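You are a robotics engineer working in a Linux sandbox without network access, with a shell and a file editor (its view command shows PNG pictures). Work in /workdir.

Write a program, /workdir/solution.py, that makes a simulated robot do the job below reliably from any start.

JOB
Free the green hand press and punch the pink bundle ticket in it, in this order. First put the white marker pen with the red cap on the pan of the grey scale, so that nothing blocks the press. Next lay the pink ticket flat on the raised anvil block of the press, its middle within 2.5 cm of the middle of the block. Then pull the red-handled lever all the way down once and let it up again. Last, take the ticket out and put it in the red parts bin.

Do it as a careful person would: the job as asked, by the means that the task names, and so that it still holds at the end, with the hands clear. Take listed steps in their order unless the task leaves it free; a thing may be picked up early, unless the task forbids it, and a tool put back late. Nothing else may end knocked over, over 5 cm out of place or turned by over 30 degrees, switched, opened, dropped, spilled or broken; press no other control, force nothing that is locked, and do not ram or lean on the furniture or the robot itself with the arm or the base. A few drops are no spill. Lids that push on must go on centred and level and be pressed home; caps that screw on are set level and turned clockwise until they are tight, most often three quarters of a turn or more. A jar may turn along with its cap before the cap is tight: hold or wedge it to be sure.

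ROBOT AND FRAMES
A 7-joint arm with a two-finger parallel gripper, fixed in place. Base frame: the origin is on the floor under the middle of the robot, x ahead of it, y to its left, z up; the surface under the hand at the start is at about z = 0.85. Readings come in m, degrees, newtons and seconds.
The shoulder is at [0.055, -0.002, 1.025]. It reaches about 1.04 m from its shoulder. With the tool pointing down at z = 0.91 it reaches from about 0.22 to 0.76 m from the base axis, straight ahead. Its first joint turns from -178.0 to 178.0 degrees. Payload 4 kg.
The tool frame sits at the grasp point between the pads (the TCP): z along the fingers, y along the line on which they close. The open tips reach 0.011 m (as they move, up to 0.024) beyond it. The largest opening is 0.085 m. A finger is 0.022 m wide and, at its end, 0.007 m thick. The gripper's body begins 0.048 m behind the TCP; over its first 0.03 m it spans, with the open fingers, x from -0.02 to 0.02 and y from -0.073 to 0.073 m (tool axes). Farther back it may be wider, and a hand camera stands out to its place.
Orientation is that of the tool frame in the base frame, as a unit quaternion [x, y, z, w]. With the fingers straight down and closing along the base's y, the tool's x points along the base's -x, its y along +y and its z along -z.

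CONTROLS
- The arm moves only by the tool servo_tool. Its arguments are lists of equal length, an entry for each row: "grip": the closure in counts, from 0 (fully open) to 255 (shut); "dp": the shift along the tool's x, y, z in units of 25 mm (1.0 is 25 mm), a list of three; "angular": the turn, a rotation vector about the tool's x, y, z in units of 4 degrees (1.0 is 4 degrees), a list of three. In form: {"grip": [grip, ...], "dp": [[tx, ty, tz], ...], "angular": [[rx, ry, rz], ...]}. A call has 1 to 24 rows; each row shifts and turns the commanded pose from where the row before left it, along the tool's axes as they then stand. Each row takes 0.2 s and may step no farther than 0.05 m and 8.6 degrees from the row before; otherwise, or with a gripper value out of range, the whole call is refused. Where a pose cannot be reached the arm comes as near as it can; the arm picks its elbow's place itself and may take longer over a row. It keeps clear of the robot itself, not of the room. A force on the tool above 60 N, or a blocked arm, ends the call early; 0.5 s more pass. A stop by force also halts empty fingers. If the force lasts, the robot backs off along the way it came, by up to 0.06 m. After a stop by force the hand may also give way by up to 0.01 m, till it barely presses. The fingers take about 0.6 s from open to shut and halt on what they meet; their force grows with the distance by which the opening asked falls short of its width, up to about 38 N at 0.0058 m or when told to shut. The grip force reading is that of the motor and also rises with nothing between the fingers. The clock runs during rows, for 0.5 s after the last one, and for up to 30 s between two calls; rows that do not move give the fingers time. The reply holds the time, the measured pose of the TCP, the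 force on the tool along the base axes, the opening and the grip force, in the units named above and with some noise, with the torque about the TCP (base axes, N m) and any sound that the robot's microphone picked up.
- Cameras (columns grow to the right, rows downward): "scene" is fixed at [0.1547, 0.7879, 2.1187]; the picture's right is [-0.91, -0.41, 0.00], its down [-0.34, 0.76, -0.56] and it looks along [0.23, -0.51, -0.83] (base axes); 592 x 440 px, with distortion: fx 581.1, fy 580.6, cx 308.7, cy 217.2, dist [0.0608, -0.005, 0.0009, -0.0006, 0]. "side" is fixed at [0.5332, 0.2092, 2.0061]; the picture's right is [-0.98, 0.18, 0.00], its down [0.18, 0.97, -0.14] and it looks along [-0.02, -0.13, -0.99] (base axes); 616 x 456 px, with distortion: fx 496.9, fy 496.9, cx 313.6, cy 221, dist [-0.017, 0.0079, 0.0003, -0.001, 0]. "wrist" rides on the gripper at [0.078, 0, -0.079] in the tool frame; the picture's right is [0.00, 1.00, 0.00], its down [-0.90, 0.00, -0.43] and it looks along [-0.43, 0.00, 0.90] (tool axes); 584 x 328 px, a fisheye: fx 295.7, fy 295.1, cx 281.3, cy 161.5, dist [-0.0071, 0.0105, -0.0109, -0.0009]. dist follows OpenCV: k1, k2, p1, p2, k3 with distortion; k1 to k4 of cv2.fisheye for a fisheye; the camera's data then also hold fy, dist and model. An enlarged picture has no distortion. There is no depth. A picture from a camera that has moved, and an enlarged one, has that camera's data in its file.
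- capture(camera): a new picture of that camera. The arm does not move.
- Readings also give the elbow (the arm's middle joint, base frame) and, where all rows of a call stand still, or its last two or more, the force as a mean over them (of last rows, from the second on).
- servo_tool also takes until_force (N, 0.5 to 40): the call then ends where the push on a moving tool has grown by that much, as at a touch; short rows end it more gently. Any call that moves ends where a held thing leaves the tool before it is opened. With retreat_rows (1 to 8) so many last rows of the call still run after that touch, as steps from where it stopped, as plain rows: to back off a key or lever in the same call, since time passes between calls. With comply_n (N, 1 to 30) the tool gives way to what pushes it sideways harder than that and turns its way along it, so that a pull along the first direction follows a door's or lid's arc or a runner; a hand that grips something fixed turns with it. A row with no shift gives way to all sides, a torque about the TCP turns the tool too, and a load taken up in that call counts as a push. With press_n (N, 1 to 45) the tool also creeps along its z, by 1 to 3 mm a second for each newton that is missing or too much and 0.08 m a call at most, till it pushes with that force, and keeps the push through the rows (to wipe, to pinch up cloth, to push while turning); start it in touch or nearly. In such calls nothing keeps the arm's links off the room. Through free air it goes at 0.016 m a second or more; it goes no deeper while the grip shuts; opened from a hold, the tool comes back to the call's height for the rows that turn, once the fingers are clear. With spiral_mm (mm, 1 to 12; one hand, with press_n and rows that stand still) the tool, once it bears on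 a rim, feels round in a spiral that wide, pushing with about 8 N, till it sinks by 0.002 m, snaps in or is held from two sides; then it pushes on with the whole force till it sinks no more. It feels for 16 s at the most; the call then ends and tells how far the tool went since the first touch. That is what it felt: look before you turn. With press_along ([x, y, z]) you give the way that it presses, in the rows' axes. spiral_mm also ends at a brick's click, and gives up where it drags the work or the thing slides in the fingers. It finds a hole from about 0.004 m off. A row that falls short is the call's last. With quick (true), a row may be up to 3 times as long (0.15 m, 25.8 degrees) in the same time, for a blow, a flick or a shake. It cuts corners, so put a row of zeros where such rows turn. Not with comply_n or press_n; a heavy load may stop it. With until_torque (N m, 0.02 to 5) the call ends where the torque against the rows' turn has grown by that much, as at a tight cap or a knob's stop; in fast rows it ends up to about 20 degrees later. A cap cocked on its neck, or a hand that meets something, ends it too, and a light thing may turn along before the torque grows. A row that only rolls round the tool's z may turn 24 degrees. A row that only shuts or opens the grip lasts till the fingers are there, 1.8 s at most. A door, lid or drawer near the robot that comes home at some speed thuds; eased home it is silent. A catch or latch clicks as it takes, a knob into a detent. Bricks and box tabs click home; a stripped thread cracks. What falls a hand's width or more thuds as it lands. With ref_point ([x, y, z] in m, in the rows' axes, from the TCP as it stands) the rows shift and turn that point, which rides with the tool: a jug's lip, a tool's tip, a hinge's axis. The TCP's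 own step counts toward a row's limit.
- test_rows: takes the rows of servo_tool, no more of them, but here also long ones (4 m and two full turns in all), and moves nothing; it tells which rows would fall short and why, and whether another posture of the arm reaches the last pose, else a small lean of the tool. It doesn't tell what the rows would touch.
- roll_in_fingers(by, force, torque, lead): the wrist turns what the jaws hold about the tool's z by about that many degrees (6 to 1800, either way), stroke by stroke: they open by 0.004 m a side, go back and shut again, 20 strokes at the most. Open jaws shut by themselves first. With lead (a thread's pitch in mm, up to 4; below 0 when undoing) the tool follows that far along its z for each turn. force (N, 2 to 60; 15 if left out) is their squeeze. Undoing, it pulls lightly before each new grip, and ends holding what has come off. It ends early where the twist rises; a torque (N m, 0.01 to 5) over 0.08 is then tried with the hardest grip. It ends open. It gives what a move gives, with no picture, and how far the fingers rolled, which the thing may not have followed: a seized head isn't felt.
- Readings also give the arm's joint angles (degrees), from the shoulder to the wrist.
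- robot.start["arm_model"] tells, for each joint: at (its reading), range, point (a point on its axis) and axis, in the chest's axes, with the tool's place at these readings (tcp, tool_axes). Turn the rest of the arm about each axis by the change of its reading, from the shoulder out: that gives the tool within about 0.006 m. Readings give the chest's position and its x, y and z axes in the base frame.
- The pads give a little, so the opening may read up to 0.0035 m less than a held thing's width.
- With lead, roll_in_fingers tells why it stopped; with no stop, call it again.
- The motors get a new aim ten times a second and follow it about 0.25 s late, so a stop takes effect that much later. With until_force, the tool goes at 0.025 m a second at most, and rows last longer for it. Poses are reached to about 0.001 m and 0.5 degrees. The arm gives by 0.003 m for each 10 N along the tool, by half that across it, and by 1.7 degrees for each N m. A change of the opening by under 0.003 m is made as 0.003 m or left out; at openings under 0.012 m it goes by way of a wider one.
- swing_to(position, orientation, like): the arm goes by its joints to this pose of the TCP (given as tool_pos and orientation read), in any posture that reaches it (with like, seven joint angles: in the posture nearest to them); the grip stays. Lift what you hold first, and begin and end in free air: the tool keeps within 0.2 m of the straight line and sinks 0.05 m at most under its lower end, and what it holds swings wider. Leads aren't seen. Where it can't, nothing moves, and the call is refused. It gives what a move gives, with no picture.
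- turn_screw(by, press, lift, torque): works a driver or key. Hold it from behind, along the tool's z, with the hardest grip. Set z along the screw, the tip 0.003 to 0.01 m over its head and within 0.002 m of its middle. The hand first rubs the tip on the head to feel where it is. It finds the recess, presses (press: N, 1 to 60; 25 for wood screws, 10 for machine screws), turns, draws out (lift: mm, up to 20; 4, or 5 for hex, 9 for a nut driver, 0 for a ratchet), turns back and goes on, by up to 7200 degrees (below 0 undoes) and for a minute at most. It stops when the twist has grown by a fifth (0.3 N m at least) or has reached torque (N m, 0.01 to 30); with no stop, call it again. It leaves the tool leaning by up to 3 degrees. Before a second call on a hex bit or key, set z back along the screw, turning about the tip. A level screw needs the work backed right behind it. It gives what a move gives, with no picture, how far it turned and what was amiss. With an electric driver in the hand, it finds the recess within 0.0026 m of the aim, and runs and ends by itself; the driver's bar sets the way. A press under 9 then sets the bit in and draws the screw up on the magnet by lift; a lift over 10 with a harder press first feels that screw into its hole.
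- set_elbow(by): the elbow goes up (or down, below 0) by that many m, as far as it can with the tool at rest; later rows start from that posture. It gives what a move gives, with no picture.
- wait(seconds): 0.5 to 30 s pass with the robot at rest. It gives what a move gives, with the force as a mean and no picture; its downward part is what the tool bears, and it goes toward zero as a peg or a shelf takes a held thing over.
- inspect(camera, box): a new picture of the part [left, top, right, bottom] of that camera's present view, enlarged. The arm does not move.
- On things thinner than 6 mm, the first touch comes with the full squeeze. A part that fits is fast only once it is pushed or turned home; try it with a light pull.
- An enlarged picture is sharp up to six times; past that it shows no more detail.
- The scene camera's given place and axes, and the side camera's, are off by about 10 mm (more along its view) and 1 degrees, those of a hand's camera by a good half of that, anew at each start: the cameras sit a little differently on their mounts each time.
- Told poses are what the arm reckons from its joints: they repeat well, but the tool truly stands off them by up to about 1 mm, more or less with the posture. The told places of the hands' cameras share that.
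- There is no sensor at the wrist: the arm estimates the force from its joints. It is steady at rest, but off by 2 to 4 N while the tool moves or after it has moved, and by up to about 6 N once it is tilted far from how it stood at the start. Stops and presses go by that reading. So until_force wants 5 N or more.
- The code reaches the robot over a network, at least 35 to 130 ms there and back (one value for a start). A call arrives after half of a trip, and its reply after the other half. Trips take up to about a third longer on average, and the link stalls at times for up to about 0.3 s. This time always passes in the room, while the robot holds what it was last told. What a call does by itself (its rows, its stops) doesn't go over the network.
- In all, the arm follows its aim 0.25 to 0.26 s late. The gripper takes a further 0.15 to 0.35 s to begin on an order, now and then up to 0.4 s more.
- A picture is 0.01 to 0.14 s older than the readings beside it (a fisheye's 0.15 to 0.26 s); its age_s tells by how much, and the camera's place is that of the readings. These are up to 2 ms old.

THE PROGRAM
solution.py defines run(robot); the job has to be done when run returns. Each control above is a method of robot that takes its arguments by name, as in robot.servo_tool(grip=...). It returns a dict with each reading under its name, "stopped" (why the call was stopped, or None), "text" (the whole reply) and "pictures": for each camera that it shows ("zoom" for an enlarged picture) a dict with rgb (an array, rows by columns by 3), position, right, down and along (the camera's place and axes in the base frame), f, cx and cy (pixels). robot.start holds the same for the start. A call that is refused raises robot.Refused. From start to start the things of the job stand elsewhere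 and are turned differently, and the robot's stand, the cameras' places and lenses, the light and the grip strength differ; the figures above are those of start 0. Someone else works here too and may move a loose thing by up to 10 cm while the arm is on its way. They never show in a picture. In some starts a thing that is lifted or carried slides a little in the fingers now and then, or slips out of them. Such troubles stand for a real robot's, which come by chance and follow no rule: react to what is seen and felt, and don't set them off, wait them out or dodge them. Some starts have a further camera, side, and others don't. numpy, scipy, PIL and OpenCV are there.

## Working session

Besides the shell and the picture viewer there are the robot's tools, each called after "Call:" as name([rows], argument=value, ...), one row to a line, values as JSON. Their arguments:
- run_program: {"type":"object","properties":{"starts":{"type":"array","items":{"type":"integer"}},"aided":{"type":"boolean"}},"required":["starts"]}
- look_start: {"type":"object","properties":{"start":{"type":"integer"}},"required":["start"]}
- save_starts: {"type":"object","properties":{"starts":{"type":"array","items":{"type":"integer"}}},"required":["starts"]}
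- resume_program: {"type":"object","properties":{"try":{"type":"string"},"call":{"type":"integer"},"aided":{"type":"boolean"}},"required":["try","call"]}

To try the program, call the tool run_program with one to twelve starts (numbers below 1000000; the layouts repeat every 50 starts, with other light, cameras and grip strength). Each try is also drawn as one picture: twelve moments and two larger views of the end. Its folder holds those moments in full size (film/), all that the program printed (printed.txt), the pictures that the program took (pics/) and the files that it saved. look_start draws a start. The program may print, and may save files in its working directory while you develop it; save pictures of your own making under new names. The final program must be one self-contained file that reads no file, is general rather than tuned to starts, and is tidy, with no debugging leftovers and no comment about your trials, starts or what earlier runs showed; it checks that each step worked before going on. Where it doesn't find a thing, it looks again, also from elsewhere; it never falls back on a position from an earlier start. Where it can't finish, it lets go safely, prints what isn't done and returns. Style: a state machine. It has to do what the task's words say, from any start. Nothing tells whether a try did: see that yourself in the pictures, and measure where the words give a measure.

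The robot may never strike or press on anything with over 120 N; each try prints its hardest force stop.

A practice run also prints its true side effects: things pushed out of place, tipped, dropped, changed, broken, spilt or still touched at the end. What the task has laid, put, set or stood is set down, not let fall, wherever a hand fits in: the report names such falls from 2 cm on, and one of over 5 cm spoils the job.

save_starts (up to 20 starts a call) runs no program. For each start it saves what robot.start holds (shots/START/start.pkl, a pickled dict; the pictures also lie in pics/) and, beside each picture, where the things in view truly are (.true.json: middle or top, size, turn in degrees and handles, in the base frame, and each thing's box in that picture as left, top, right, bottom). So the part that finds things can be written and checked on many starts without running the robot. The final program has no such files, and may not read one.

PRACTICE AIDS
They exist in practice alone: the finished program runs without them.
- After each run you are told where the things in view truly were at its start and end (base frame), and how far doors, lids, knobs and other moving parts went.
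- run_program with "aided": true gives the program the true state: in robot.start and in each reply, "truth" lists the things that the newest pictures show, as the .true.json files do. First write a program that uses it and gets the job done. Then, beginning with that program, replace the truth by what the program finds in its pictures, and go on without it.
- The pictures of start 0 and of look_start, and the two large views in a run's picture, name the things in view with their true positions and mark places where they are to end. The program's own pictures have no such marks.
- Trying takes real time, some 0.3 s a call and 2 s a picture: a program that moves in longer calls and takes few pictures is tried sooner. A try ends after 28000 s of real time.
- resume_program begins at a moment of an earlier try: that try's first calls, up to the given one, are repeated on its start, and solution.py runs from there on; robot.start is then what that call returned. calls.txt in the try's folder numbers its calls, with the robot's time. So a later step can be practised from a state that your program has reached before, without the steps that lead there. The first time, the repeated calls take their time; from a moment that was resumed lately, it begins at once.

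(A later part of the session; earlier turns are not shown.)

View /workdir/dev/m1.png

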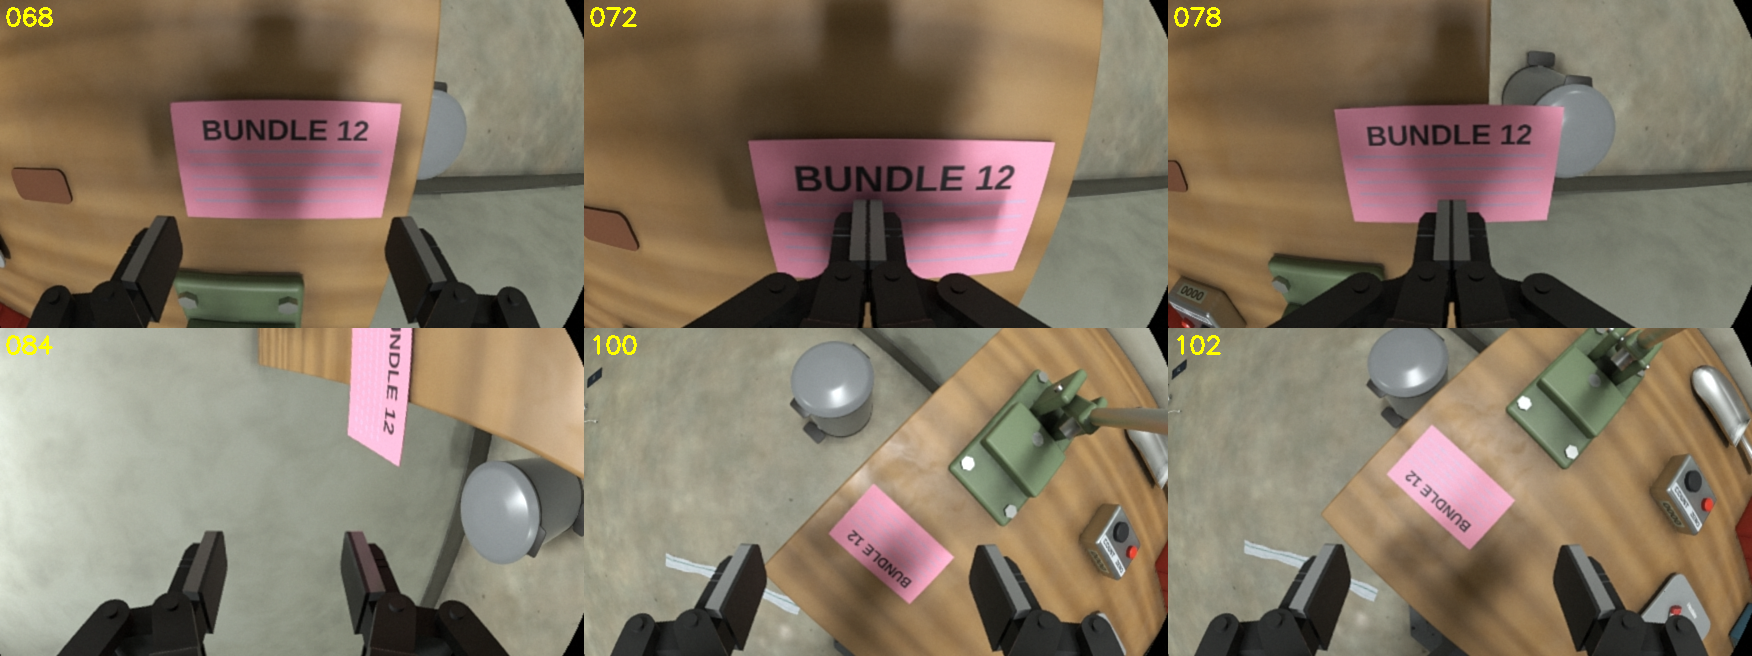

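Call:
run_program(starts=[40,41,42,43,44,45,46,47,48,49])

```text
start 40: the program ran to its end; ended at 273 s after 141 calls; force stops 0; side effects: none; picture: runs/041_start40/film.png
truly, at the start (base frame, m): marker pen middle [0.523, 0.379, 0.907], turned 1.0 degrees; bench scale pan top [0.394, 0.02, 0.868], turned -90.0 degrees; bundle ticket middle [0.294, 0.306, 0.851], turned 90.0 degrees; snap press anvil top [0.541, 0.38, 0.89], turned -90.0 degrees; snap press lever middle [0.532, 0.38, 1.046], turned to -55.0 degrees (shut -55.0, open 0.0); packed bin middle [0.722, -0.124, 0.912], turned -159.0 degrees; bench scale middle [0.376, 0.02, 0.859], turned -90.0 degrees; bench scale tare button middle [0.29, -0.035, 0.869], slid to -0.0 (shut 0.0, open 0.002); zero key middle [0.562, 0.156, 0.897], slid to -0.0 (shut 0.0, open 0.005); sealer arm middle [0.556, -0.286, 0.985], turned to -16.0 degrees (shut -16.0, open 0.0); poly bag middle [0.349, -0.24, 0.85], its own corners [[0.276, -0.19, 0.85], [0.276, -0.29, 0.851], [0.416, -0.29, 0.85], [0.416, -0.19, 0.85]], 100% lying open; leather tab middle [0.376, 0.22, 0.852], turned -90.0 degrees; count key middle [0.562, 0.199, 0.897], slid to -0.0 (shut 0.0, open 0.005); tally counter middle [0.556, 0.18, 0.871], turned -90.0 degrees; bag sealer middle [0.556, -0.32, 0.9], turned -90.0 degrees; poly bag middle [0.349, -0.365, 0.85], its own corners [[0.276, -0.315, 0.85], [0.276, -0.415, 0.851], [0.416, -0.415, 0.85], [0.416, -0.315, 0.85]], 100% lying open
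truly, at the end (base frame, m): marker pen middle [0.397, 0.022, 0.877], turned -134.0 degrees; bench scale pan top [0.394, 0.02, 0.868], turned -90.0 degrees; bundle ticket middle [0.745, -0.111, 0.855], turned -67.0 degrees; snap press anvil top [0.541, 0.38, 0.89], turned -90.0 degrees; snap press lever middle [0.532, 0.38, 1.046], turned to -55.0 degrees (shut -55.0, open 0.0); packed bin middle [0.722, -0.124, 0.913], turned -159.0 degrees; bench scale middle [0.376, 0.02, 0.859], turned -90.0 degrees; bench scale tare button middle [0.29, -0.035, 0.869], slid to -0.0 (shut 0.0, open 0.002); zero key middle [0.562, 0.156, 0.897], slid to -0.0 (shut 0.0, open 0.005); sealer arm middle [0.556, -0.286, 0.985], turned to -16.0 degrees (shut -16.0, open 0.0); count key middle [0.562, 0.199, 0.897], slid to -0.0 (shut 0.0, open 0.005); tally counter middle [0.556, 0.18, 0.871], turned -90.0 degrees; poly bag middle [0.349, -0.24, 0.85], its own corners [[0.276, -0.19, 0.85], [0.276, -0.29, 0.851], [0.416, -0.29, 0.85], [0.416, -0.19, 0.85]], 100% lying open; leather tab middle [0.376, 0.22, 0.852], turned -90.0 degrees; bag sealer middle [0.556, -0.32, 0.9], turned -90.0 degrees; poly bag middle [0.349, -0.365, 0.85], its own corners [[0.276, -0.315, 0.85], [0.276, -0.415, 0.851], [0.416, -0.415, 0.85], [0.416, -0.315, 0.85]], 100% lying open
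truly, parts that move: snap press lever turns from -55 (shut) to 0 (open) degrees: -55 at the start, -55 to 0 on the way, -55 at the end; bench scale tare button slides from 0 (shut) to 2 (open) mm: -0 at the start, -0 to -0 on the way, -0 at the end; zero key slides from 0 (shut) to 5 (open) mm: -0 at the start, -0 to -0 on the way, -0 at the end; sealer arm turns from -16 (shut) to 0 (open) degrees: -16 at the start, -16 to -16 on the way, -16 at the end; count key slides from 0 (shut) to 5 (open) mm: -0 at the start, -0 to -0 on the way, -0 at the end

start 41: the program ran to its end; ended at 533 s after 372 calls; force stops 0; side effects: none; picture: runs/041_start41/film.png
truly, at the start (base frame, m): marker pen middle [0.523, 0.429, 0.907], turned 1.0 degrees; bench scale pan top [0.394, 0.07, 0.868], turned -90.0 degrees; bundle ticket middle [0.312, 0.465, 0.851], turned 90.0 degrees; snap press anvil top [0.541, 0.43, 0.89], turned -90.0 degrees; snap press lever middle [0.532, 0.43, 1.046], turned to -55.0 degrees (shut -55.0, open 0.0); packed bin middle [0.613, 0.02, 0.912], turned 90.0 degrees; bench scale middle [0.376, 0.07, 0.859], turned -90.0 degrees; bench scale tare button middle [0.29, 0.015, 0.869], slid to -0.0 (shut 0.0, open 0.002); sealer arm middle [0.556, -0.236, 0.985], turned to -16.0 degrees (shut -16.0, open 0.0); poly bag middle [0.349, -0.19, 0.85], its own corners [[0.276, -0.14, 0.85], [0.276, -0.24, 0.851], [0.416, -0.24, 0.85], [0.416, -0.14, 0.85]], 100% lying open; zero key middle [0.562, 0.206, 0.897], slid to -0.0 (shut 0.0, open 0.005); leather tab middle [0.376, 0.27, 0.852], turned -90.0 degrees; count key middle [0.562, 0.249, 0.897], slid to -0.0 (shut 0.0, open 0.005); tally counter middle [0.556, 0.23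, 0.871], turned -90.0 degrees; bag sealer middle [0.556, -0.27, 0.9], turned -90.0 degrees; poly bag middle [0.349, -0.315, 0.85], its own corners [[0.276, -0.265, 0.85], [0.276, -0.365, 0.851], [0.416, -0.365, 0.85], [0.416, -0.265, 0.85]], 100% lying open
truly, at the end (base frame, m): marker pen middle [0.39, 0.073, 0.877], turned -45.0 degrees; bench scale pan top [0.394, 0.07, 0.868], turned -90.0 degrees; bundle ticket middle [0.598, 0.048, 0.855], turned 179.0 degrees; snap press anvil top [0.541, 0.43, 0.89], turned -90.0 degrees; snap press lever middle [0.532, 0.43, 1.046], turned to -55.0 degrees (shut -55.0, open 0.0); packed bin middle [0.613, 0.02, 0.913], turned 90.0 degrees; bench scale middle [0.376, 0.07, 0.859], turned -90.0 degrees; bench scale tare button middle [0.29, 0.015, 0.869], slid to -0.0 (shut 0.0, open 0.002); leather tab middle [0.375, 0.269, 0.852], turned -97.0 degrees; zero key middle [0.564, 0.206, 0.897], slid to -0.0 (shut 0.0, open 0.005); count key middle [0.566, 0.249, 0.897], slid to -0.0 (shut 0.0, open 0.005); tally counter middle [0.559, 0.23, 0.871], turned -93.0 degrees; poly bag middle [0.349, -0.19, 0.85], its own corners [[0.276, -0.14, 0.85], [0.276, -0.24, 0.851], [0.416, -0.24, 0.85], [0.416, -0.14, 0.85]], 100% lying open; sealer arm middle [0.556, -0.236, 0.985], turned to -16.0 degrees (shut -16.0, open 0.0)
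truly, parts that move: snap press lever turns from -55 (shut) to 0 (open) degrees: -55 at the start, -55 to 0 on the way, -55 at the end; bench scale tare button slides from 0 (shut) to 2 (open) mm: -0 at the start, -0 to -0 on the way, -0 at the end; sealer arm turns from -16 (shut) to 0 (open) degrees: -16 at the start, -16 to -16 on the way, -16 at the end; zero key slides from 0 (shut) to 5 (open) mm: -0 at the start, -0 to -0 on the way, -0 at the end; count key slides from 0 (shut) to 5 (open) mm: -0 at the start, -0 to -0 on the way, -0 at the end; second left drawer unit drawer slides from 0 (shut) to 475 (open) mm: 0 at the start, 0 to 0 on the way, 0 at the end; third left drawer unit drawer slides from 0 (shut) to 475 (open) mm: -0 at the start, -0 to -0 on the way, -0 at the end
BIN_TICKET: what the hand held slipped out of the fingers

start 42: the program ran to its end; ended at 413 s after 233 calls; force stops 0; side effects: none; picture: runs/041_start42/film.png
truly, at the start (base frame, m): marker pen middle [0.523, 0.379, 0.907], turned 1.0 degrees; bench scale pan top [0.394, 0.02, 0.868], turned -90.0 degrees; bundle ticket middle [0.434, 0.204, 0.851], turned 90.0 degrees; snap press anvil top [0.541, 0.38, 0.89], turned -90.0 degrees; snap press lever middle [0.532, 0.38, 1.046], turned to -55.0 degrees (shut -55.0, open 0.0); packed bin middle [0.594, 0.0, 0.912], turned 177.0 degrees; bench scale middle [0.376, 0.02, 0.859], turned -90.0 degrees; bench scale tare button middle [0.29, -0.035, 0.869], slid to -0.0 (shut 0.0, open 0.002); zero key middle [0.562, 0.156, 0.897], slid to -0.0 (shut 0.0, open 0.005); sealer arm middle [0.556, -0.286, 0.985], turned to -16.0 degrees (shut -16.0, open 0.0); poly bag middle [0.349, -0.24, 0.85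], its own corners [[0.276, -0.19, 0.85], [0.276, -0.29, 0.851], [0.416, -0.29, 0.85], [0.416, -0.19, 0.85]], 100% lying open; leather tab middle [0.376, 0.22, 0.852], turned -90.0 degrees; count key middle [0.562, 0.199, 0.897], slid to -0.0 (shut 0.0, open 0.005); tally counter middle [0.556, 0.18, 0.871], turned -90.0 degrees; bag sealer middle [0.556, -0.32, 0.9], turned -90.0 degrees; poly bag middle [0.349, -0.365, 0.85], its own corners [[0.276, -0.315, 0.85], [0.276, -0.415, 0.851], [0.416, -0.415, 0.85], [0.416, -0.315, 0.85]], 100% lying open
truly, at the end (base frame, m): marker pen middle [0.391, 0.022, 0.877], turned -45.0 degrees; bench scale pan top [0.394, 0.02, 0.868], turned -90.0 degrees; bundle ticket middle [0.617, 0.0, 0.855], turned -89.0 degrees; snap press anvil top [0.541, 0.38, 0.89], turned -90.0 degrees; snap press lever middle [0.532, 0.38, 1.046], turned to -55.0 degrees (shut -55.0, open 0.0); packed bin middle [0.595, 0.0, 0.913], turned 177.0 degrees; bench scale middle [0.376, 0.02, 0.859], turned -90.0 degrees; bench scale tare button middle [0.29, -0.035, 0.869], slid to -0.0 (shut 0.0, open 0.002); zero key middle [0.562, 0.156, 0.897], slid to -0.0 (shut 0.0, open 0.005); leather tab middle [0.376, 0.22, 0.852], turned -90.0 degrees; poly bag middle [0.349, -0.24, 0.85], its own corners [[0.276, -0.19, 0.85], [0.276, -0.29, 0.851], [0.416, -0.29, 0.85], [0.416, -0.19, 0.85]], 100% lying open; count key middle [0.562, 0.199, 0.897], slid to -0.0 (shut 0.0, open 0.005); tally counter middle [0.556, 0.18, 0.871], turned -90.0 degrees; sealer arm middle [0.556, -0.286, 0.985], turned to -16.0 degrees (shut -16.0, open 0.0); top left drawer unit drawer middle [0.463, 0.149, 0.729], slid to 0.0 (shut 0.0, open 0.475); bag sealer middle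 [0.556, -0.32, 0.9], turned -90.0 degrees
truly, parts that move: snap press lever turns from -55 (shut) to 0 (open) degrees: -55 at the start, -55 to 0 on the way, -55 at the end; bench scale tare button slides from 0 (shut) to 2 (open) mm: -0 at the start, -0 to -0 on the way, -0 at the end; zero key slides from 0 (shut) to 5 (open) mm: -0 at the start, -0 to -0 on the way, -0 at the end; sealer arm turns from -16 (shut) to 0 (open) degrees: -16 at the start, -16 to -16 on the way, -16 at the end; count key slides from 0 (shut) to 5 (open) mm: -0 at the start, -0 to -0 on the way, -0 at the end; top left drawer unit drawer slides from 0 (shut) to 475 (open) mm: 0 at the start, 0 to 0 on the way, 0 at the end; second left drawer unit drawer slides from 0 (shut) to 475 (open) mm: 0 at the start, 0 to 0 on the way, 0 at the end
PINCH_TICKET: the fingers did not get the ticket

start 43: the program ran to its end; ended at 274 s after 142 calls; force stops 0; side effects: none; picture: runs/041_start43/film.png
truly, at the start (base frame, m): marker pen middle [0.429, -0.573, 0.907], turned -89.0 degrees; bench scale pan top [0.07, -0.444, 0.868], turned 180.0 degrees; bundle ticket middle [0.381, -0.378, 0.851], turned 0.0 degrees; snap press anvil top [0.43, -0.591, 0.89], turned 180.0 degrees; snap press lever middle [0.43, -0.582, 1.046], turned to -55.0 degrees (shut -55.0, open 0.0); packed bin middle [0.02, -0.663, 0.912], turned 0.0 degrees
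truly, at the end (base frame, m): marker pen middle [0.067, -0.443, 0.877], turned -136.0 degrees; bench scale pan top [0.07, -0.444, 0.868], turned -180.0 degrees; bundle ticket middle [-0.002, -0.663, 0.855], turned 95.0 degrees; snap press anvil top [0.43, -0.591, 0.89], turned 180.0 degrees; snap press lever middle [0.43, -0.582, 1.046], turned to -55.0 degrees (shut -55.0, open 0.0); packed bin middle [0.02, -0.663, 0.913], turned 0.0 degrees; bench scale middle [0.07, -0.426, 0.859], turned -180.0 degrees; bench scale tare button middle [0.015, -0.34, 0.869], slid to -0.0 (shut 0.0, open 0.002); zero key middle [0.206, -0.612, 0.897], slid to -0.0 (shut 0.0, open 0.005); leather tab middle [0.27, -0.426, 0.852], turned -180.0 degrees; count key middle [0.249, -0.612, 0.897], slid to -0.0 (shut 0.0, open 0.005); tally counter middle [0.23, -0.606, 0.871], turned 180.0 degrees; poly bag middle [-0.19, -0.399, 0.85], its own corners [[-0.14, -0.326, 0.85], [-0.24, -0.326, 0.851], [-0.24, -0.466, 0.85], [-0.14, -0.466, 0.85]], 100% lying open; sealer arm middle [-0.236, -0.606, 0.985], turned to -16.0 degrees (shut -16.0, open 0.0); bag sealer middle [-0.27, -0.606, 0.9], turned 180.0 degrees
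truly, parts that move: snap press lever turns from -55 (shut) to 0 (open) degrees: -55 at the start, -55 to 0 on the way, -55 at the end; count key slides from 0 (shut) to 5 (open) mm: -0 at the start, -0 to -0 on the way, -0 at the end; zero key slides from 0 (shut) to 5 (open) mm: -0 at the start, -0 to -0 on the way, -0 at the end; top left drawer unit drawer slides from 0 (shut) to 475 (open) mm: 0 at the start, 0 to 0 on the way, 0 at the end; bench scale tare button slides from 0 (shut) to 2 (open) mm: -0 at the start, -0 to -0 on the way, -0 at the end; sealer arm turns from -16 (shut) to 0 (open) degrees: -16 at the start, -16 to -16 on the way, -16 at the end

start 44: the program ran to its end; ended at 275 s after 150 calls; force stops 0; side effects: none; picture: runs/041_start44/film.png
truly, at the start (base frame, m): marker pen middle [0.523, 0.379, 0.907], turned 1.0 degrees; bench scale pan top [0.394, 0.02, 0.868], turned -90.0 degrees; bundle ticket middle [0.396, 0.385, 0.851], turned 90.0 degrees; snap press anvil top [0.541, 0.38, 0.89], turned -90.0 degrees; snap press lever middle [0.532, 0.38, 1.046], turned to -55.0 degrees (shut -55.0, open 0.0); packed bin middle [0.694, -0.223, 0.912], turned -4.0 degrees; bench scale middle [0.376, 0.02, 0.859], turned -90.0 degrees; bench scale tare button middle [0.29, -0.035, 0.869], slid to -0.0 (shut 0.0, open 0.002); sealer arm middle [0.556, -0.286, 0.985], turned to -16.0 degrees (shut -16.0, open 0.0); zero key middle [0.562, 0.156, 0.897], slid to -0.0 (shut 0.0, open 0.005); poly bag middle [0.349, -0.24, 0.85], its own corners [[0.276, -0.19, 0.85], [0.276, -0.29, 0.851], [0.416, -0.29, 0.85], [0.416, -0.19, 0.85]], 100% lying open; leather tab middle [0.376, 0.22, 0.852], turned -90.0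 degrees; count key middle [0.562, 0.199, 0.897], slid to -0.0 (shut 0.0, open 0.005); tally counter middle [0.556, 0.18, 0.871], turned -90.0 degrees; bag sealer middle [0.556, -0.32, 0.9], turned -90.0 degrees; poly bag middle [0.349, -0.365, 0.85], its own corners [[0.276, -0.315, 0.85], [0.276, -0.415, 0.851], [0.416, -0.415, 0.85], [0.416, -0.315, 0.85]], 100% lying open
truly, at the end (base frame, m): marker pen middle [0.396, 0.023, 0.877], turned -136.0 degrees; bench scale pan top [0.394, 0.02, 0.868], turned -90.0 degrees; bundle ticket middle [0.721, -0.205, 0.855], turned -90.0 degrees; snap press anvil top [0.541, 0.38, 0.89], turned -90.0 degrees; snap press lever middle [0.532, 0.38, 1.046], turned to -55.0 degrees (shut -55.0, open 0.0); packed bin middle [0.695, -0.223, 0.913], turned -4.0 degrees; bench scale middle [0.376, 0.02, 0.859], turned -90.0 degrees; bench scale tare button middle [0.29, -0.035, 0.869], slid to -0.0 (shut 0.0, open 0.002); zero key middle [0.562, 0.156, 0.897], slid to -0.0 (shut 0.0, open 0.005); leather tab middle [0.376, 0.22, 0.852], turned -90.0 degrees; count key middle [0.562, 0.199, 0.897], slid to -0.0 (shut 0.0, open 0.005); poly bag middle [0.349, -0.24, 0.85], its own corners [[0.276, -0.19, 0.85], [0.276, -0.29, 0.851], [0.416, -0.29, 0.85], [0.416, -0.19, 0.85]], 100% lying open; tally counter middle [0.556, 0.18, 0.871], turned -90.0 degrees; sealer arm middle [0.556, -0.286, 0.985], turned to -16.0 degrees (shut -16.0, open 0.0); bag sealer middle [0.556, -0.32, 0.9], turned -90.0 degrees; poly bag middle [0.349, -0.365, 0.85], its own corners [[0.276, -0.315, 0.85], [0.276, -0.415, 0.851], [0.416, -0.415, 0.85], [0.416, -0.315, 0.85]], 100% lying open
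truly, parts that move: snap press lever turns from -55 (shut) to 0 (open) degrees: -55 at the start, -55 to 0 on the way, -55 at the end; bench scale tare button slides from 0 (shut) to 2 (open) mm: -0 at the start, -0 to -0 on the way, -0 at the end; sealer arm turns from -16 (shut) to 0 (open) degrees: -16 at the start, -16 to -16 on the way, -16 at the end; zero key slides from 0 (shut) to 5 (open) mm: -0 at the start, -0 to -0 on the way, -0 at the end; count key slides from 0 (shut) to 5 (open) mm: -0 at the start, -0 to -0 on the way, -0 at the end

start 45: the program ran to its end; ended at 283 s after 136 calls; force stops 0; side effects: none; picture: runs/041_start45/film.png
truly, at the start (base frame, m): marker pen middle [0.523, 0.379, 0.907], turned 1.0 degrees; bench scale pan top [0.394, 0.02, 0.868], turned -90.0 degrees; bundle ticket middle [0.361, 0.358, 0.851], turned 90.0 degrees; snap press anvil top [0.541, 0.38, 0.89], turned -90.0 degrees; snap press lever middle [0.532, 0.38, 1.046], turned to -55.0 degrees (shut -55.0, open 0.0); packed bin middle [0.728, -0.168, 0.912], turned -167.0 degrees; bench scale middle [0.376, 0.02, 0.859], turned -90.0 degrees; bench scale tare button middle [0.29, -0.035, 0.869], slid to -0.0 (shut 0.0, open 0.002); zero key middle [0.562, 0.156, 0.897], slid to -0.0 (shut 0.0, open 0.005); sealer arm middle [0.556, -0.286, 0.985], turned to -16.0 degrees (shut -16.0, open 0.0); poly bag middle [0.349, -0.24, 0.85], its own corners [[0.276, -0.19, 0.85], [0.276, -0.29, 0.851], [0.416, -0.29, 0.85], [0.416, -0.19, 0.85]], 100% lying open; leather tab middle [0.376, 0.22, 0.852], turned -90.0 degrees; count key middle [0.562, 0.199, 0.897], slid to -0.0 (shut 0.0, open 0.005); tally counter middle [0.556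, 0.18, 0.871], turned -90.0 degrees; bag sealer middle [0.556, -0.32, 0.9], turned -90.0 degrees; poly bag middle [0.349, -0.365, 0.85], its own corners [[0.276, -0.315, 0.85], [0.276, -0.415, 0.851], [0.416, -0.415, 0.85], [0.416, -0.315, 0.85]], 100% lying open
truly, at the end (base frame, m): marker pen middle [0.396, 0.023, 0.877], turned -135.0 degrees; bench scale pan top [0.394, 0.02, 0.868], turned -90.0 degrees; bundle ticket middle [0.754, -0.168, 0.855], turned -75.0 degrees; snap press anvil top [0.541, 0.38, 0.89], turned -90.0 degrees; snap press lever middle [0.532, 0.38, 1.046], turned to -55.0 degrees (shut -55.0, open 0.0); packed bin middle [0.729, -0.167, 0.913], turned -167.0 degrees; bench scale middle [0.376, 0.02, 0.859], turned -90.0 degrees; bench scale tare button middle [0.29, -0.035, 0.869], slid to -0.0 (shut 0.0, open 0.002); zero key middle [0.562, 0.156, 0.897], slid to -0.0 (shut 0.0, open 0.005); sealer arm middle [0.556, -0.286, 0.985], turned to -16.0 degrees (shut -16.0, open 0.0); poly bag middle [0.349, -0.24, 0.85], its own corners [[0.276, -0.19, 0.85], [0.276, -0.29, 0.851], [0.416, -0.29, 0.85], [0.416, -0.19, 0.85]], 100% lying open; count key middle [0.562, 0.199, 0.897], slid to -0.0 (shut 0.0, open 0.005); tally counter middle [0.556, 0.18, 0.871], turned -90.0 degrees; leather tab middle [0.376, 0.22, 0.852], turned -90.0 degrees; bag sealer middle [0.556, -0.32, 0.9], turned -90.0 degrees; top left drawer unit drawer middle [0.463, 0.149, 0.729], slid to 0.0 (shut 0.0, open 0.475)
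truly, parts that move: snap press lever turns from -55 (shut) to 0 (open) degrees: -55 at the start, -55 to -0 on the way, -55 at the end; bench scale tare button slides from 0 (shut) to 2 (open) mm: -0 at the start, -0 to -0 on the way, -0 at the end; zero key slides from 0 (shut) to 5 (open) mm: -0 at the start, -0 to -0 on the way, -0 at the end; sealer arm turns from -16 (shut) to 0 (open) degrees: -16 at the start, -16 to -16 on the way, -16 at the end; count key slides from 0 (shut) to 5 (open) mm: -0 at the start, -0 to -0 on the way, -0 at the end; top left drawer unit drawer slides from 0 (shut) to 475 (open) mm: 0 at the start, 0 to 0 on the way, 0 at the end; second left drawer unit drawer slides from 0 (shut) to 475 (open) mm: 0 at the start, 0 to 0 on the way, 0 at the end

start 46: the program ran to its end; ended at 251 s after 125 calls; force stops 0; side effects: none; picture: runs/041_start46/film.png
truly, at the start (base frame, m): marker pen middle [0.638, -0.173, 0.907], turned -44.0 degrees; bench scale pan top [0.293, -0.335, 0.868], turned -135.0 degrees; bundle ticket middle [0.509, -0.033, 0.851], turned 45.0 degrees; snap press anvil top [0.651, -0.185, 0.89], turned -135.0 degrees; snap press lever middle [0.645, -0.178, 1.046], turned to -55.0 degrees (shut -55.0, open 0.0); packed bin middle [0.412, -0.525, 0.912], turned 45.0 degrees; leather tab middle [0.421, -0.181, 0.852], turned -135.0 degrees; bench scale middle [0.28, -0.322, 0.859], turned -135.0 degrees
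truly, at the end (base frame, m): marker pen middle [0.291, -0.334, 0.876], turned -90.0 degrees; bench scale pan top [0.293, -0.335, 0.868], turned -135.0 degrees; bundle ticket middle [0.413, -0.512, 0.855], turned 149.0 degrees; snap press anvil top [0.651, -0.185, 0.89], turned -135.0 degrees; snap press lever middle [0.645, -0.178, 1.046], turned to -55.0 degrees (shut -55.0, open 0.0); packed bin middle [0.412, -0.525, 0.913], turned 45.0 degrees; bench scale middle [0.28, -0.322, 0.859], turned -135.0 degrees; bench scale tare button middle [0.18, -0.301, 0.869], slid to -0.0 (shut 0.0, open 0.002); zero key middle [0.508, -0.358, 0.897], slid to -0.0 (shut 0.0, open 0.005); leather tab middle [0.421, -0.181, 0.852], turned -135.0 degrees; count key middle [0.538, -0.327, 0.897], slid to -0.0 (shut 0.0, open 0.005); tally counter middle [0.52, -0.337, 0.871], turned -135.0 degrees; poly bag middle [0.077, -0.487, 0.85], its own corners [[0.061, -0.4, 0.85], [-0.01, -0.471, 0.851], [0.089, -0.57, 0.85], [0.16, -0.499, 0.85]], 100% lying open; sealer arm middle [0.191, -0.666, 0.985], turned to -16.0 degrees (shut -16.0, open 0.0)
truly, parts that move: snap press lever turns from -55 (shut) to 0 (open) degrees: -55 at the start, -55 to 0 on the way, -55 at the end; count key slides from 0 (shut) to 5 (open) mm: -0 at the start, -0 to -0 on the way, -0 at the end; zero key slides from 0 (shut) to 5 (open) mm: -0 at the start, -0 to -0 on the way, -0 at the end; bench scale tare button slides from 0 (shut) to 2 (open) mm: -0 at the start, -0 to -0 on the way, -0 at the end; sealer arm turns from -16 (shut) to 0 (open) degrees: -16 at the start, -16 to -16 on the way, -16 at the end
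BIN_TICKET: what the hand held slipped out of the fingers

start 47: the program ran to its end; ended at 297 s after 159 calls; force stops 0; side effects: none; picture: runs/041_start47/film.png
truly, at the start (base frame, m): marker pen middle [0.523, 0.329, 0.907], turned 1.0 degrees; bench scale pan top [0.394, -0.03, 0.868], turned -90.0 degrees; bundle ticket middle [0.277, 0.367, 0.851], turned 90.0 degrees; snap press anvil top [0.541, 0.33, 0.89], turned -90.0 degrees; snap press lever middle [0.532, 0.33, 1.046], turned to -55.0 degrees (shut -55.0, open 0.0); packed bin middle [0.613, -0.08, 0.912], turned 90.0 degrees; bench scale middle [0.376, -0.03, 0.859], turned -90.0 degrees; bench scale tare button middle [0.29, -0.085, 0.869], slid to -0.0 (shut 0.0, open 0.002); zero key middle [0.562, 0.106, 0.897], slid to -0.0 (shut 0.0, open 0.005); leather tab middle [0.376, 0.17, 0.852], turned -90.0 degrees; count key middle [0.562, 0.149, 0.897], slid to -0.0 (shut 0.0, open 0.005); tally counter middle [0.556, 0.13, 0.871], turned -90.0 degrees; poly bag middle [0.349, -0.29, 0.85], its own corners [[0.276, -0.24, 0.85], [0.276, -0.34, 0.851], [0.416, -0.34, 0.85], [0.416, -0.24, 0.85]], 100% lying open; sealer arm middle [0.556, -0.336, 0.985], turned to -16.0 degrees (shut -16.0, open 0.0); top left drawer unit drawer middle [0.463, 0.099, 0.729], slid to 0.0 (shut 0.0, open 0.475)
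truly, at the end (base frame, m): marker pen middle [0.391, -0.029, 0.877], turned -44.0 degrees; bench scale pan top [0.394, -0.03, 0.868], turned -90.0 degrees; bundle ticket middle [0.613, -0.051, 0.855], turned -180.0 degrees; snap press anvil top [0.541, 0.33, 0.89], turned -90.0 degrees; snap press lever middle [0.532, 0.33, 1.046], turned to -55.0 degrees (shut -55.0, open 0.0); packed bin middle [0.613, -0.08, 0.913], turned 90.0 degrees; bench scale middle [0.376, -0.03, 0.859], turned -90.0 degrees; bench scale tare button middle [0.29, -0.085, 0.869], slid to -0.0 (shut 0.0, open 0.002); zero key middle [0.562, 0.106, 0.897], slid to -0.0 (shut 0.0, open 0.005); leather tab middle [0.376, 0.17, 0.852], turned -90.0 degrees; count key middle [0.562, 0.149, 0.897], slid to -0.0 (shut 0.0, open 0.005); tally counter middle [0.556, 0.13, 0.871], turned -90.0 degrees; poly bag middle [0.349, -0.29, 0.85], its own corners [[0.276, -0.24, 0.85], [0.276, -0.34, 0.851], [0.416, -0.34, 0.85], [0.416, -0.24, 0.85]], 100% lying open; sealer arm middle [0.556, -0.336, 0.985], turned to -16.0 degrees (shut -16.0, open 0.0); top left drawer unit drawer middle [0.463, 0.099, 0.729], slid to 0.0 (shut 0.0, open 0.475)
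truly, parts that move: snap press lever turns from -55 (shut) to 0 (open) degrees: -55 at the start, -55 to 0 on the way, -55 at the end; bench scale tare button slides from 0 (shut) to 2 (open) mm: -0 at the start, -0 to -0 on the way, -0 at the end; zero key slides from 0 (shut) to 5 (open) mm: -0 at the start, -0 to -0 on the way, -0 at the end; count key slides from 0 (shut) to 5 (open) mm: -0 at the start, -0 to -0 on the way, -0 at the end; sealer arm turns from -16 (shut) to 0 (open) degrees: -16 at the start, -16 to -16 on the way, -16 at the end; top left drawer unit drawer slides from 0 (shut) to 475 (open) mm: 0 at the start, 0 to 0 on the way, 0 at the end; second left drawer unit drawer slides from 0 (shut) to 475 (open) mm: 0 at the start, 0 to 0 on the way, 0 at the end

start 48: the program ran to its end; ended at 334 s after 178 calls; force stops 0; side effects: none; picture: runs/041_start48/film.png
truly, at the start (base frame, m): marker pen middle [0.573, 0.329, 0.907], turned 1.0 degrees; bench scale pan top [0.444, -0.03, 0.868], turned -90.0 degrees; bundle ticket middle [0.361, 0.173, 0.851], turned 90.0 degrees; snap press anvil top [0.591, 0.33, 0.89], turned -90.0 degrees; snap press lever middle [0.582, 0.33, 1.046], turned to -55.0 degrees (shut -55.0, open 0.0); packed bin middle [0.663, -0.08, 0.912], turned 90.0 degrees; bench scale tare button middle [0.34, -0.085, 0.869], slid to -0.0 (shut 0.0, open 0.002); bench scale middle [0.426, -0.03, 0.859], turned -90.0 degrees; leather tab middle [0.426, 0.17, 0.852], turned -90.0 degrees; poly bag middle [0.399, -0.29, 0.85], its own corners [[0.326, -0.24, 0.85], [0.326, -0.34, 0.851], [0.466, -0.34, 0.85], [0.466, -0.24, 0.85]], 100% lying open; zero key middle [0.612, 0.106, 0.897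], slid to -0.0 (shut 0.0, open 0.005); count key middle [0.612, 0.149, 0.897], slid to -0.0 (shut 0.0, open 0.005); sealer arm middle [0.606, -0.336, 0.985], turned to -16.0 degrees (shut -16.0, open 0.0); tally counter middle [0.606, 0.13, 0.871], turned -90.0 degrees
truly, at the end (base frame, m): 
truly, parts that move: snap press lever turns from -55 (shut) to 0 (open) degrees: -55 at the start, -55 to 0 on the way, -55 at the end; bench scale tare button slides from 0 (shut) to 2 (open) mm: -0 at the start, -0 to -0 on the way, -0 at the end; zero key slides from 0 (shut) to 5 (open) mm: -0 at the start, -0 to -0 on the way, -0 at the end; count key slides from 0 (shut) to 5 (open) mm: -0 at the start, -0 to -0 on the way, -0 at the end; sealer arm turns from -16 (shut) to 0 (open) degrees: -16 at the start, -16 to -16 on the way, -16 at the end
BIN_TICKET: what the hand held slipped out of the fingers

start 49: the program ran to its end; ended at 289 s after 149 calls; force stops 0; side effects: ticket broken; picture: runs/041_start49/film.png
truly, at the start (base frame, m): marker pen middle [0.523, 0.479, 0.907], turned 1.0 degrees; bench scale pan top [0.394, 0.12, 0.868], turned -90.0 degrees; bundle ticket middle [0.332, 0.452, 0.851], turned 90.0 degrees; snap press anvil top [0.541, 0.48, 0.89], turned -90.0 degrees; snap press lever middle [0.532, 0.48, 1.046], turned to -55.0 degrees (shut -55.0, open 0.0); packed bin middle [0.731, -0.05, 0.912], turned -91.0 degrees; bench scale tare button middle [0.29, 0.065, 0.869], slid to -0.0 (shut 0.0, open 0.002); bench scale middle [0.376, 0.12, 0.859], turned -90.0 degrees; sealer arm middle [0.556, -0.186, 0.985], turned to -16.0 degrees (shut -16.0, open 0.0); poly bag middle [0.349, -0.14, 0.85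], its own corners [[0.276, -0.09, 0.85], [0.276, -0.19, 0.851], [0.416, -0.19, 0.85], [0.416, -0.09, 0.85]], 100% lying open; zero key middle [0.562, 0.256, 0.897], slid to -0.0 (shut 0.0, open 0.005); bag sealer middle [0.556, -0.22, 0.9], turned -90.0 degrees; poly bag middle [0.349, -0.265, 0.85], its own corners [[0.276, -0.215, 0.85], [0.276, -0.315, 0.851], [0.416, -0.315, 0.85], [0.416, -0.215, 0.85]], 100% lying open; leather tab middle [0.376, 0.32, 0.852], turned -90.0 degrees; count key middle [0.562, 0.299, 0.897], slid to -0.0 (shut 0.0, open 0.005); tally counter middle [0.556, 0.28, 0.871], turned -90.0 degrees
truly, at the end (base frame, m): marker pen middle [0.393, 0.12, 0.878], turned -44.0 degrees; bench scale pan top [0.394, 0.12, 0.868], turned -90.0 degrees; bundle ticket middle [0.737, -0.078, 0.855], turned -179.0 degrees; snap press anvil top [0.541, 0.48, 0.89], turned -90.0 degrees; snap press lever middle [0.532, 0.48, 1.046], turned to -55.0 degrees (shut -55.0, open 0.0); packed bin middle [0.731, -0.05, 0.913], turned -91.0 degrees; bench scale middle [0.376, 0.12, 0.859], turned -90.0 degrees; bench scale tare button middle [0.29, 0.065, 0.869], slid to -0.0 (shut 0.0, open 0.002); zero key middle [0.562, 0.256, 0.897], slid to -0.0 (shut 0.0, open 0.005); leather tab middle [0.376, 0.32, 0.852], turned -90.0 degrees; count key middle [0.562, 0.299, 0.897], slid to -0.0 (shut 0.0, open 0.005); tally counter middle [0.556, 0.28, 0.871], turned -90.0 degrees; poly bag middle [0.349, -0.14, 0.85], its own corners [[0.276, -0.09, 0.85], [0.276, -0.19, 0.851], [0.416, -0.19, 0.85], [0.416, -0.09, 0.85]], 100% lying open; sealer arm middle [0.556, -0.186, 0.985], turned to -16.0 degrees (shut -16.0, open 0.0); top left drawer unit drawer middle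 [0.463, 0.249, 0.729], slid to 0.0 (shut 0.0, open 0.475)
truly, parts that move: snap press lever turns from -55 (shut) to 0 (open) degrees: -55 at the start, -55 to 0 on the way, -55 at the end; bench scale tare button slides from 0 (shut) to 2 (open) mm: -0 at the start, -0 to -0 on the way, -0 at the end; sealer arm turns from -16 (shut) to 0 (open) degrees: -16 at the start, -16 to -16 on the way, -16 at the end; zero key slides from 0 (shut) to 5 (open) mm: -0 at the start, -0 to -0 on the way, -0 at the end; count key slides from 0 (shut) to 5 (open) mm: -0 at the start, -0 to -0 on the way, -0 at the end; top left drawer unit drawer slides from 0 (shut) to 475 (open) mm: 0 at the start, 0 to 0 on the way, 0 at the end
```

View /workdir/runs/041_start49/film.png

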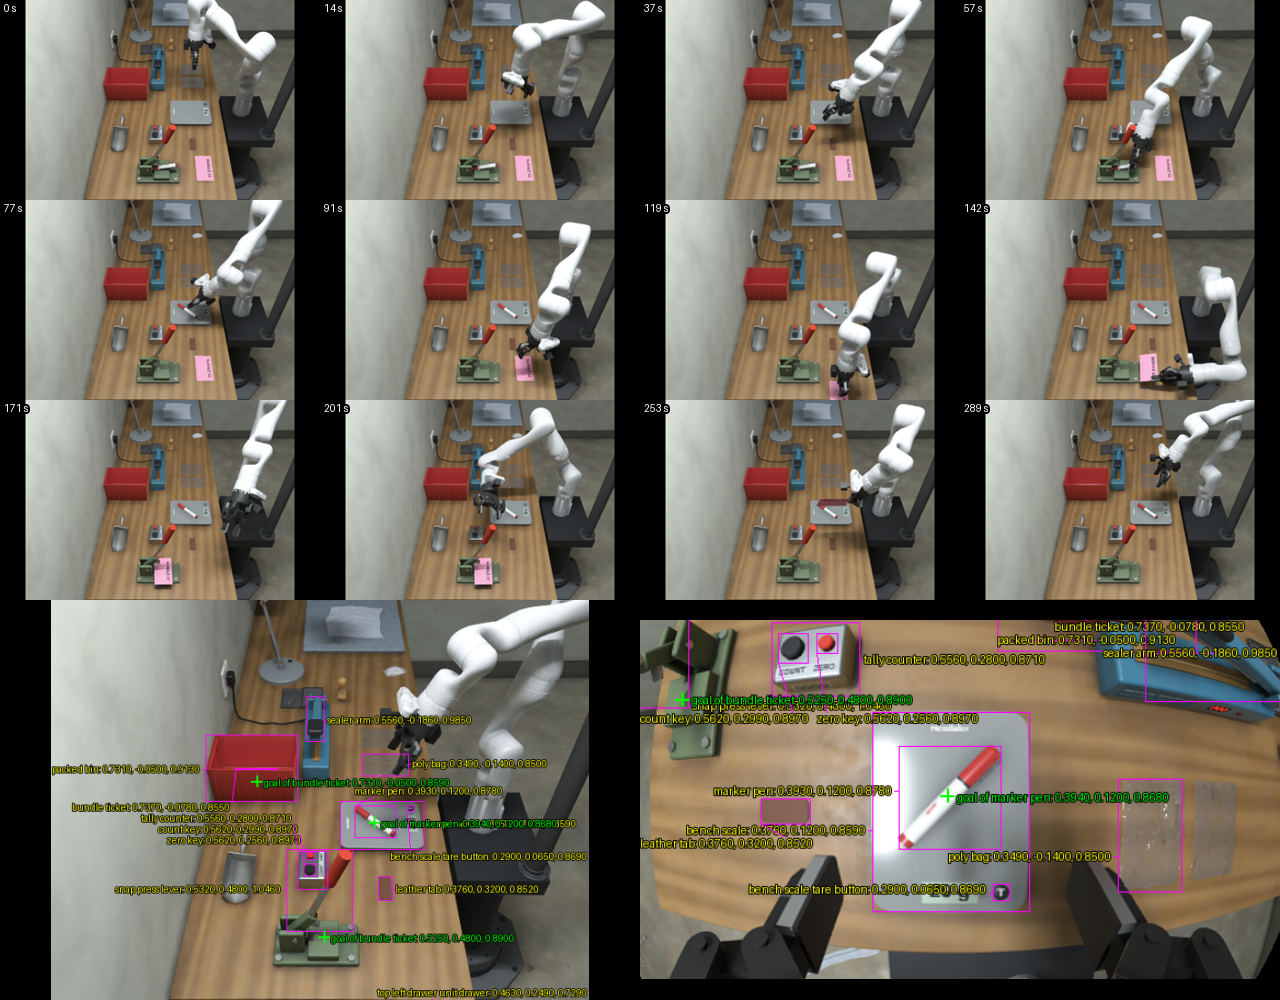

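View /workdir/runs/041_start48/film.png

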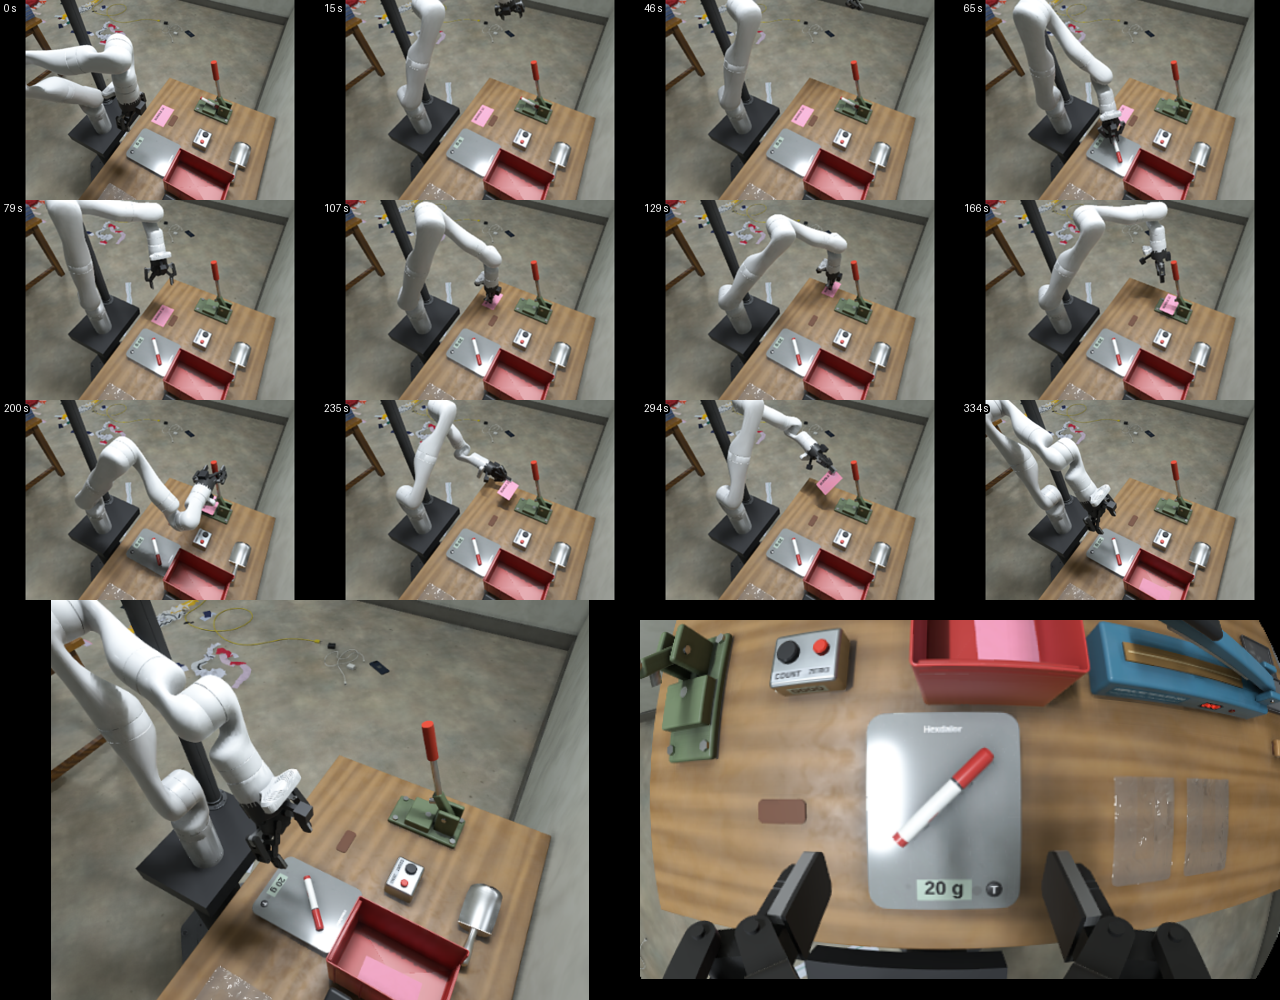

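```bash
cd /workdir; ls runs/041_start49/pics | grep -v json | tr '\n' ' '; echo; cat runs/041_start49/printed.txt; awk '{printf "%s %s %s; ", $1,$2,$4}' runs/041_start49/calls.txt
```

```text
000_scene.png 000_side.png 000_wrist.png 002_scene.png 012_wrist.png 021_wrist.png 025_wrist.png 029_wrist.png 034_wrist.png 044_wrist.png 050_wrist.png 053_scene.png 055_wrist.png 064_wrist.png 068_wrist.png 074_wrist.png 079_wrist.png 084_wrist.png 092_wrist.png 114_wrist.png 140_wrist.png 146_wrist.png 164_wrist.png 177_wrist.png 182_wrist.png 
1 1.0 servo_tool; 2 1.1 capture; 3 5.8 swing_to; 4 8.4 swing_to; 5 11.1 swing_to; 6 13.8 swing_to; 7 16.6 swing_to; 8 19.2 swing_to; 9 19.3 capture; 10 22.3 swing_to; 11 25.1 swing_to; 12 27.8 swing_to; 13 30.5 swing_to; 14 32.7 swing_to; 15 35.0 swing_to; 16 35.1 capture; 17 37.4 swing_to; 18 39.5 swing_to; 19 39.6 capture; 20 44.8 swing_to; 21 47.3 swing_to; 22 47.4 capture; 23 49.1 servo_tool; 24 52.3 swing_to; 25 53.7 swing_to; 26 53.8 capture; 27 55.0 servo_tool; 28 57.4 servo_tool; 29 59.0 servo_tool; 30 60.6 servo_tool; 31 62.0 servo_tool; 32 65.1 swing_to; 33 67.0 swing_to; 34 67.1 capture; 35 68.6 servo_tool; 36 71.1 servo_tool; 37 72.7 servo_tool; 38 74.2 servo_tool; 39 74.3 capture; 40 76.5 servo_tool; 41 76.6 capture; 42 80.0 swing_to; 43 80.1 capture; 44 84.8 swing_to; 45 88.0 swing_to; 46 90.6 swing_to; 47 93.2 swing_to; 48 95.9 swing_to; 49 96.0 capture; 50 97.6 servo_tool; 51 98.8 servo_tool; 52 100.7 servo_tool; 53 100.8 capture; 54 105.5 servo_tool; 55 106.6 servo_tool; 56 107.4 servo_tool; 57 108.4 servo_tool; 58 108.5 capture; 59 109.4 servo_tool; 60 110.6 servo_tool; 61 112.5 servo_tool; 62 112.6 capture; 63 114.3 servo_tool; 64 115.3 servo_tool; 65 116.1 servo_tool; 66 116.9 servo_tool; 67 116.9 capture; 68 118.6 servo_tool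; 69 121.3 swing_to; 70 124.5 swing_to; 71 127.7 swing_to; 72 130.8 swing_to; 73 130.9 capture; 74 132.6 servo_tool; 75 134.6 servo_tool; 76 138.8 servo_tool; 77 139.8 servo_tool; 78 141.1 servo_tool; 79 142.3 servo_tool; 80 143.9 servo_tool; 81 145.3 servo_tool; 82 146.5 servo_tool; 83 149.7 servo_tool; 84 151.1 servo_tool; 85 152.7 servo_tool; 86 154.2 servo_tool; 87 157.8 swing_to; 88 160.9 swing_to; 89 162.9 swing_to; 90 165.2 swing_to; 91 165.2 capture; 92 167.2 servo_tool; 93 170.8 swing_to; 94 173.1 swing_to; 95 175.6 swing_to; 96 178.1 swing_to; 97 180.7 swing_to; 98 182.3 servo_tool; 99 184.3 servo_tool; 100 189.1 servo_tool; 101 190.7 servo_tool; 102 191.9 servo_tool; 103 193.1 servo_tool; 104 198.1 servo_tool; 105 199.7 servo_tool; 106 201.4 servo_tool; 107 202.8 servo_tool; 108 206.9 swing_to; 109 210.0 swing_to; 110 213.6 swing_to; 111 216.7 swing_to; 112 216.8 capture; 113 218.7 servo_tool; 114 221.0 swing_to; 115 223.2 swing_to; 116 225.4 swing_to; 117 225.5 capture; 118 227.1 servo_tool; 119 229.1 servo_tool; 120 232.7 servo_tool; 121 233.5 servo_tool; 122 234.7 servo_tool; 123 237.2 servo_tool; 124 238.0 servo_tool; 125 241.9 swing_to; 126 244.3 swing_to; 127 247.2 swing_to; 128 250.2 swing_to; 129 253.1 swing_to; 130 257.1 servo_tool; 131 257.9 servo_tool; 132 258.6 servo_tool; 133 258.7 capture; 134 260.1 servo_tool; 135 260.9 servo_tool; 136 261.7 servo_tool; 137 263.1 servo_tool; 138 268.5 servo_tool; 139 272.6 servo_tool; 140 274.4 servo_tool; 141 277.1 servo_tool; 142 277.8 servo_tool; 143 279.6 servo_tool; 144 282.6 swing_to; 145 282.7 capture; 146 283.9 servo_tool; 147 286.4 swing_to; 148 288.5 swing_to; 149 288.6 capture; 
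```

```bash
cd /workdir && cp solution.py dev/final_v1.py && cat > solution.py <<'E'
def run(robot):
    s = robot.start
    print({k: s.get(k) for k in ("t", "tool_pos", "wrist_force", "torque", "grip_width", "finger_force", "stopped")})
E
python3 - <<'E'
import cv2,numpy as np
ids=['064','068','074','079','084','092','114','140','146','164','177','182']
ims=[]
for i in ids:
    im=cv2.imread(f'/workdir/runs/041_start49/pics/{i}_wrist.png'); cv2.putText(im,i,(5,25),0,0.8,(0,255,255),2); ims.append(im)
cv2.imwrite('/workdir/dev/m1.png',np.vstack([np.hstack(ims[k:k+3]) for k in (0,3,6,9)]))
E
```

```text
(no output)
```

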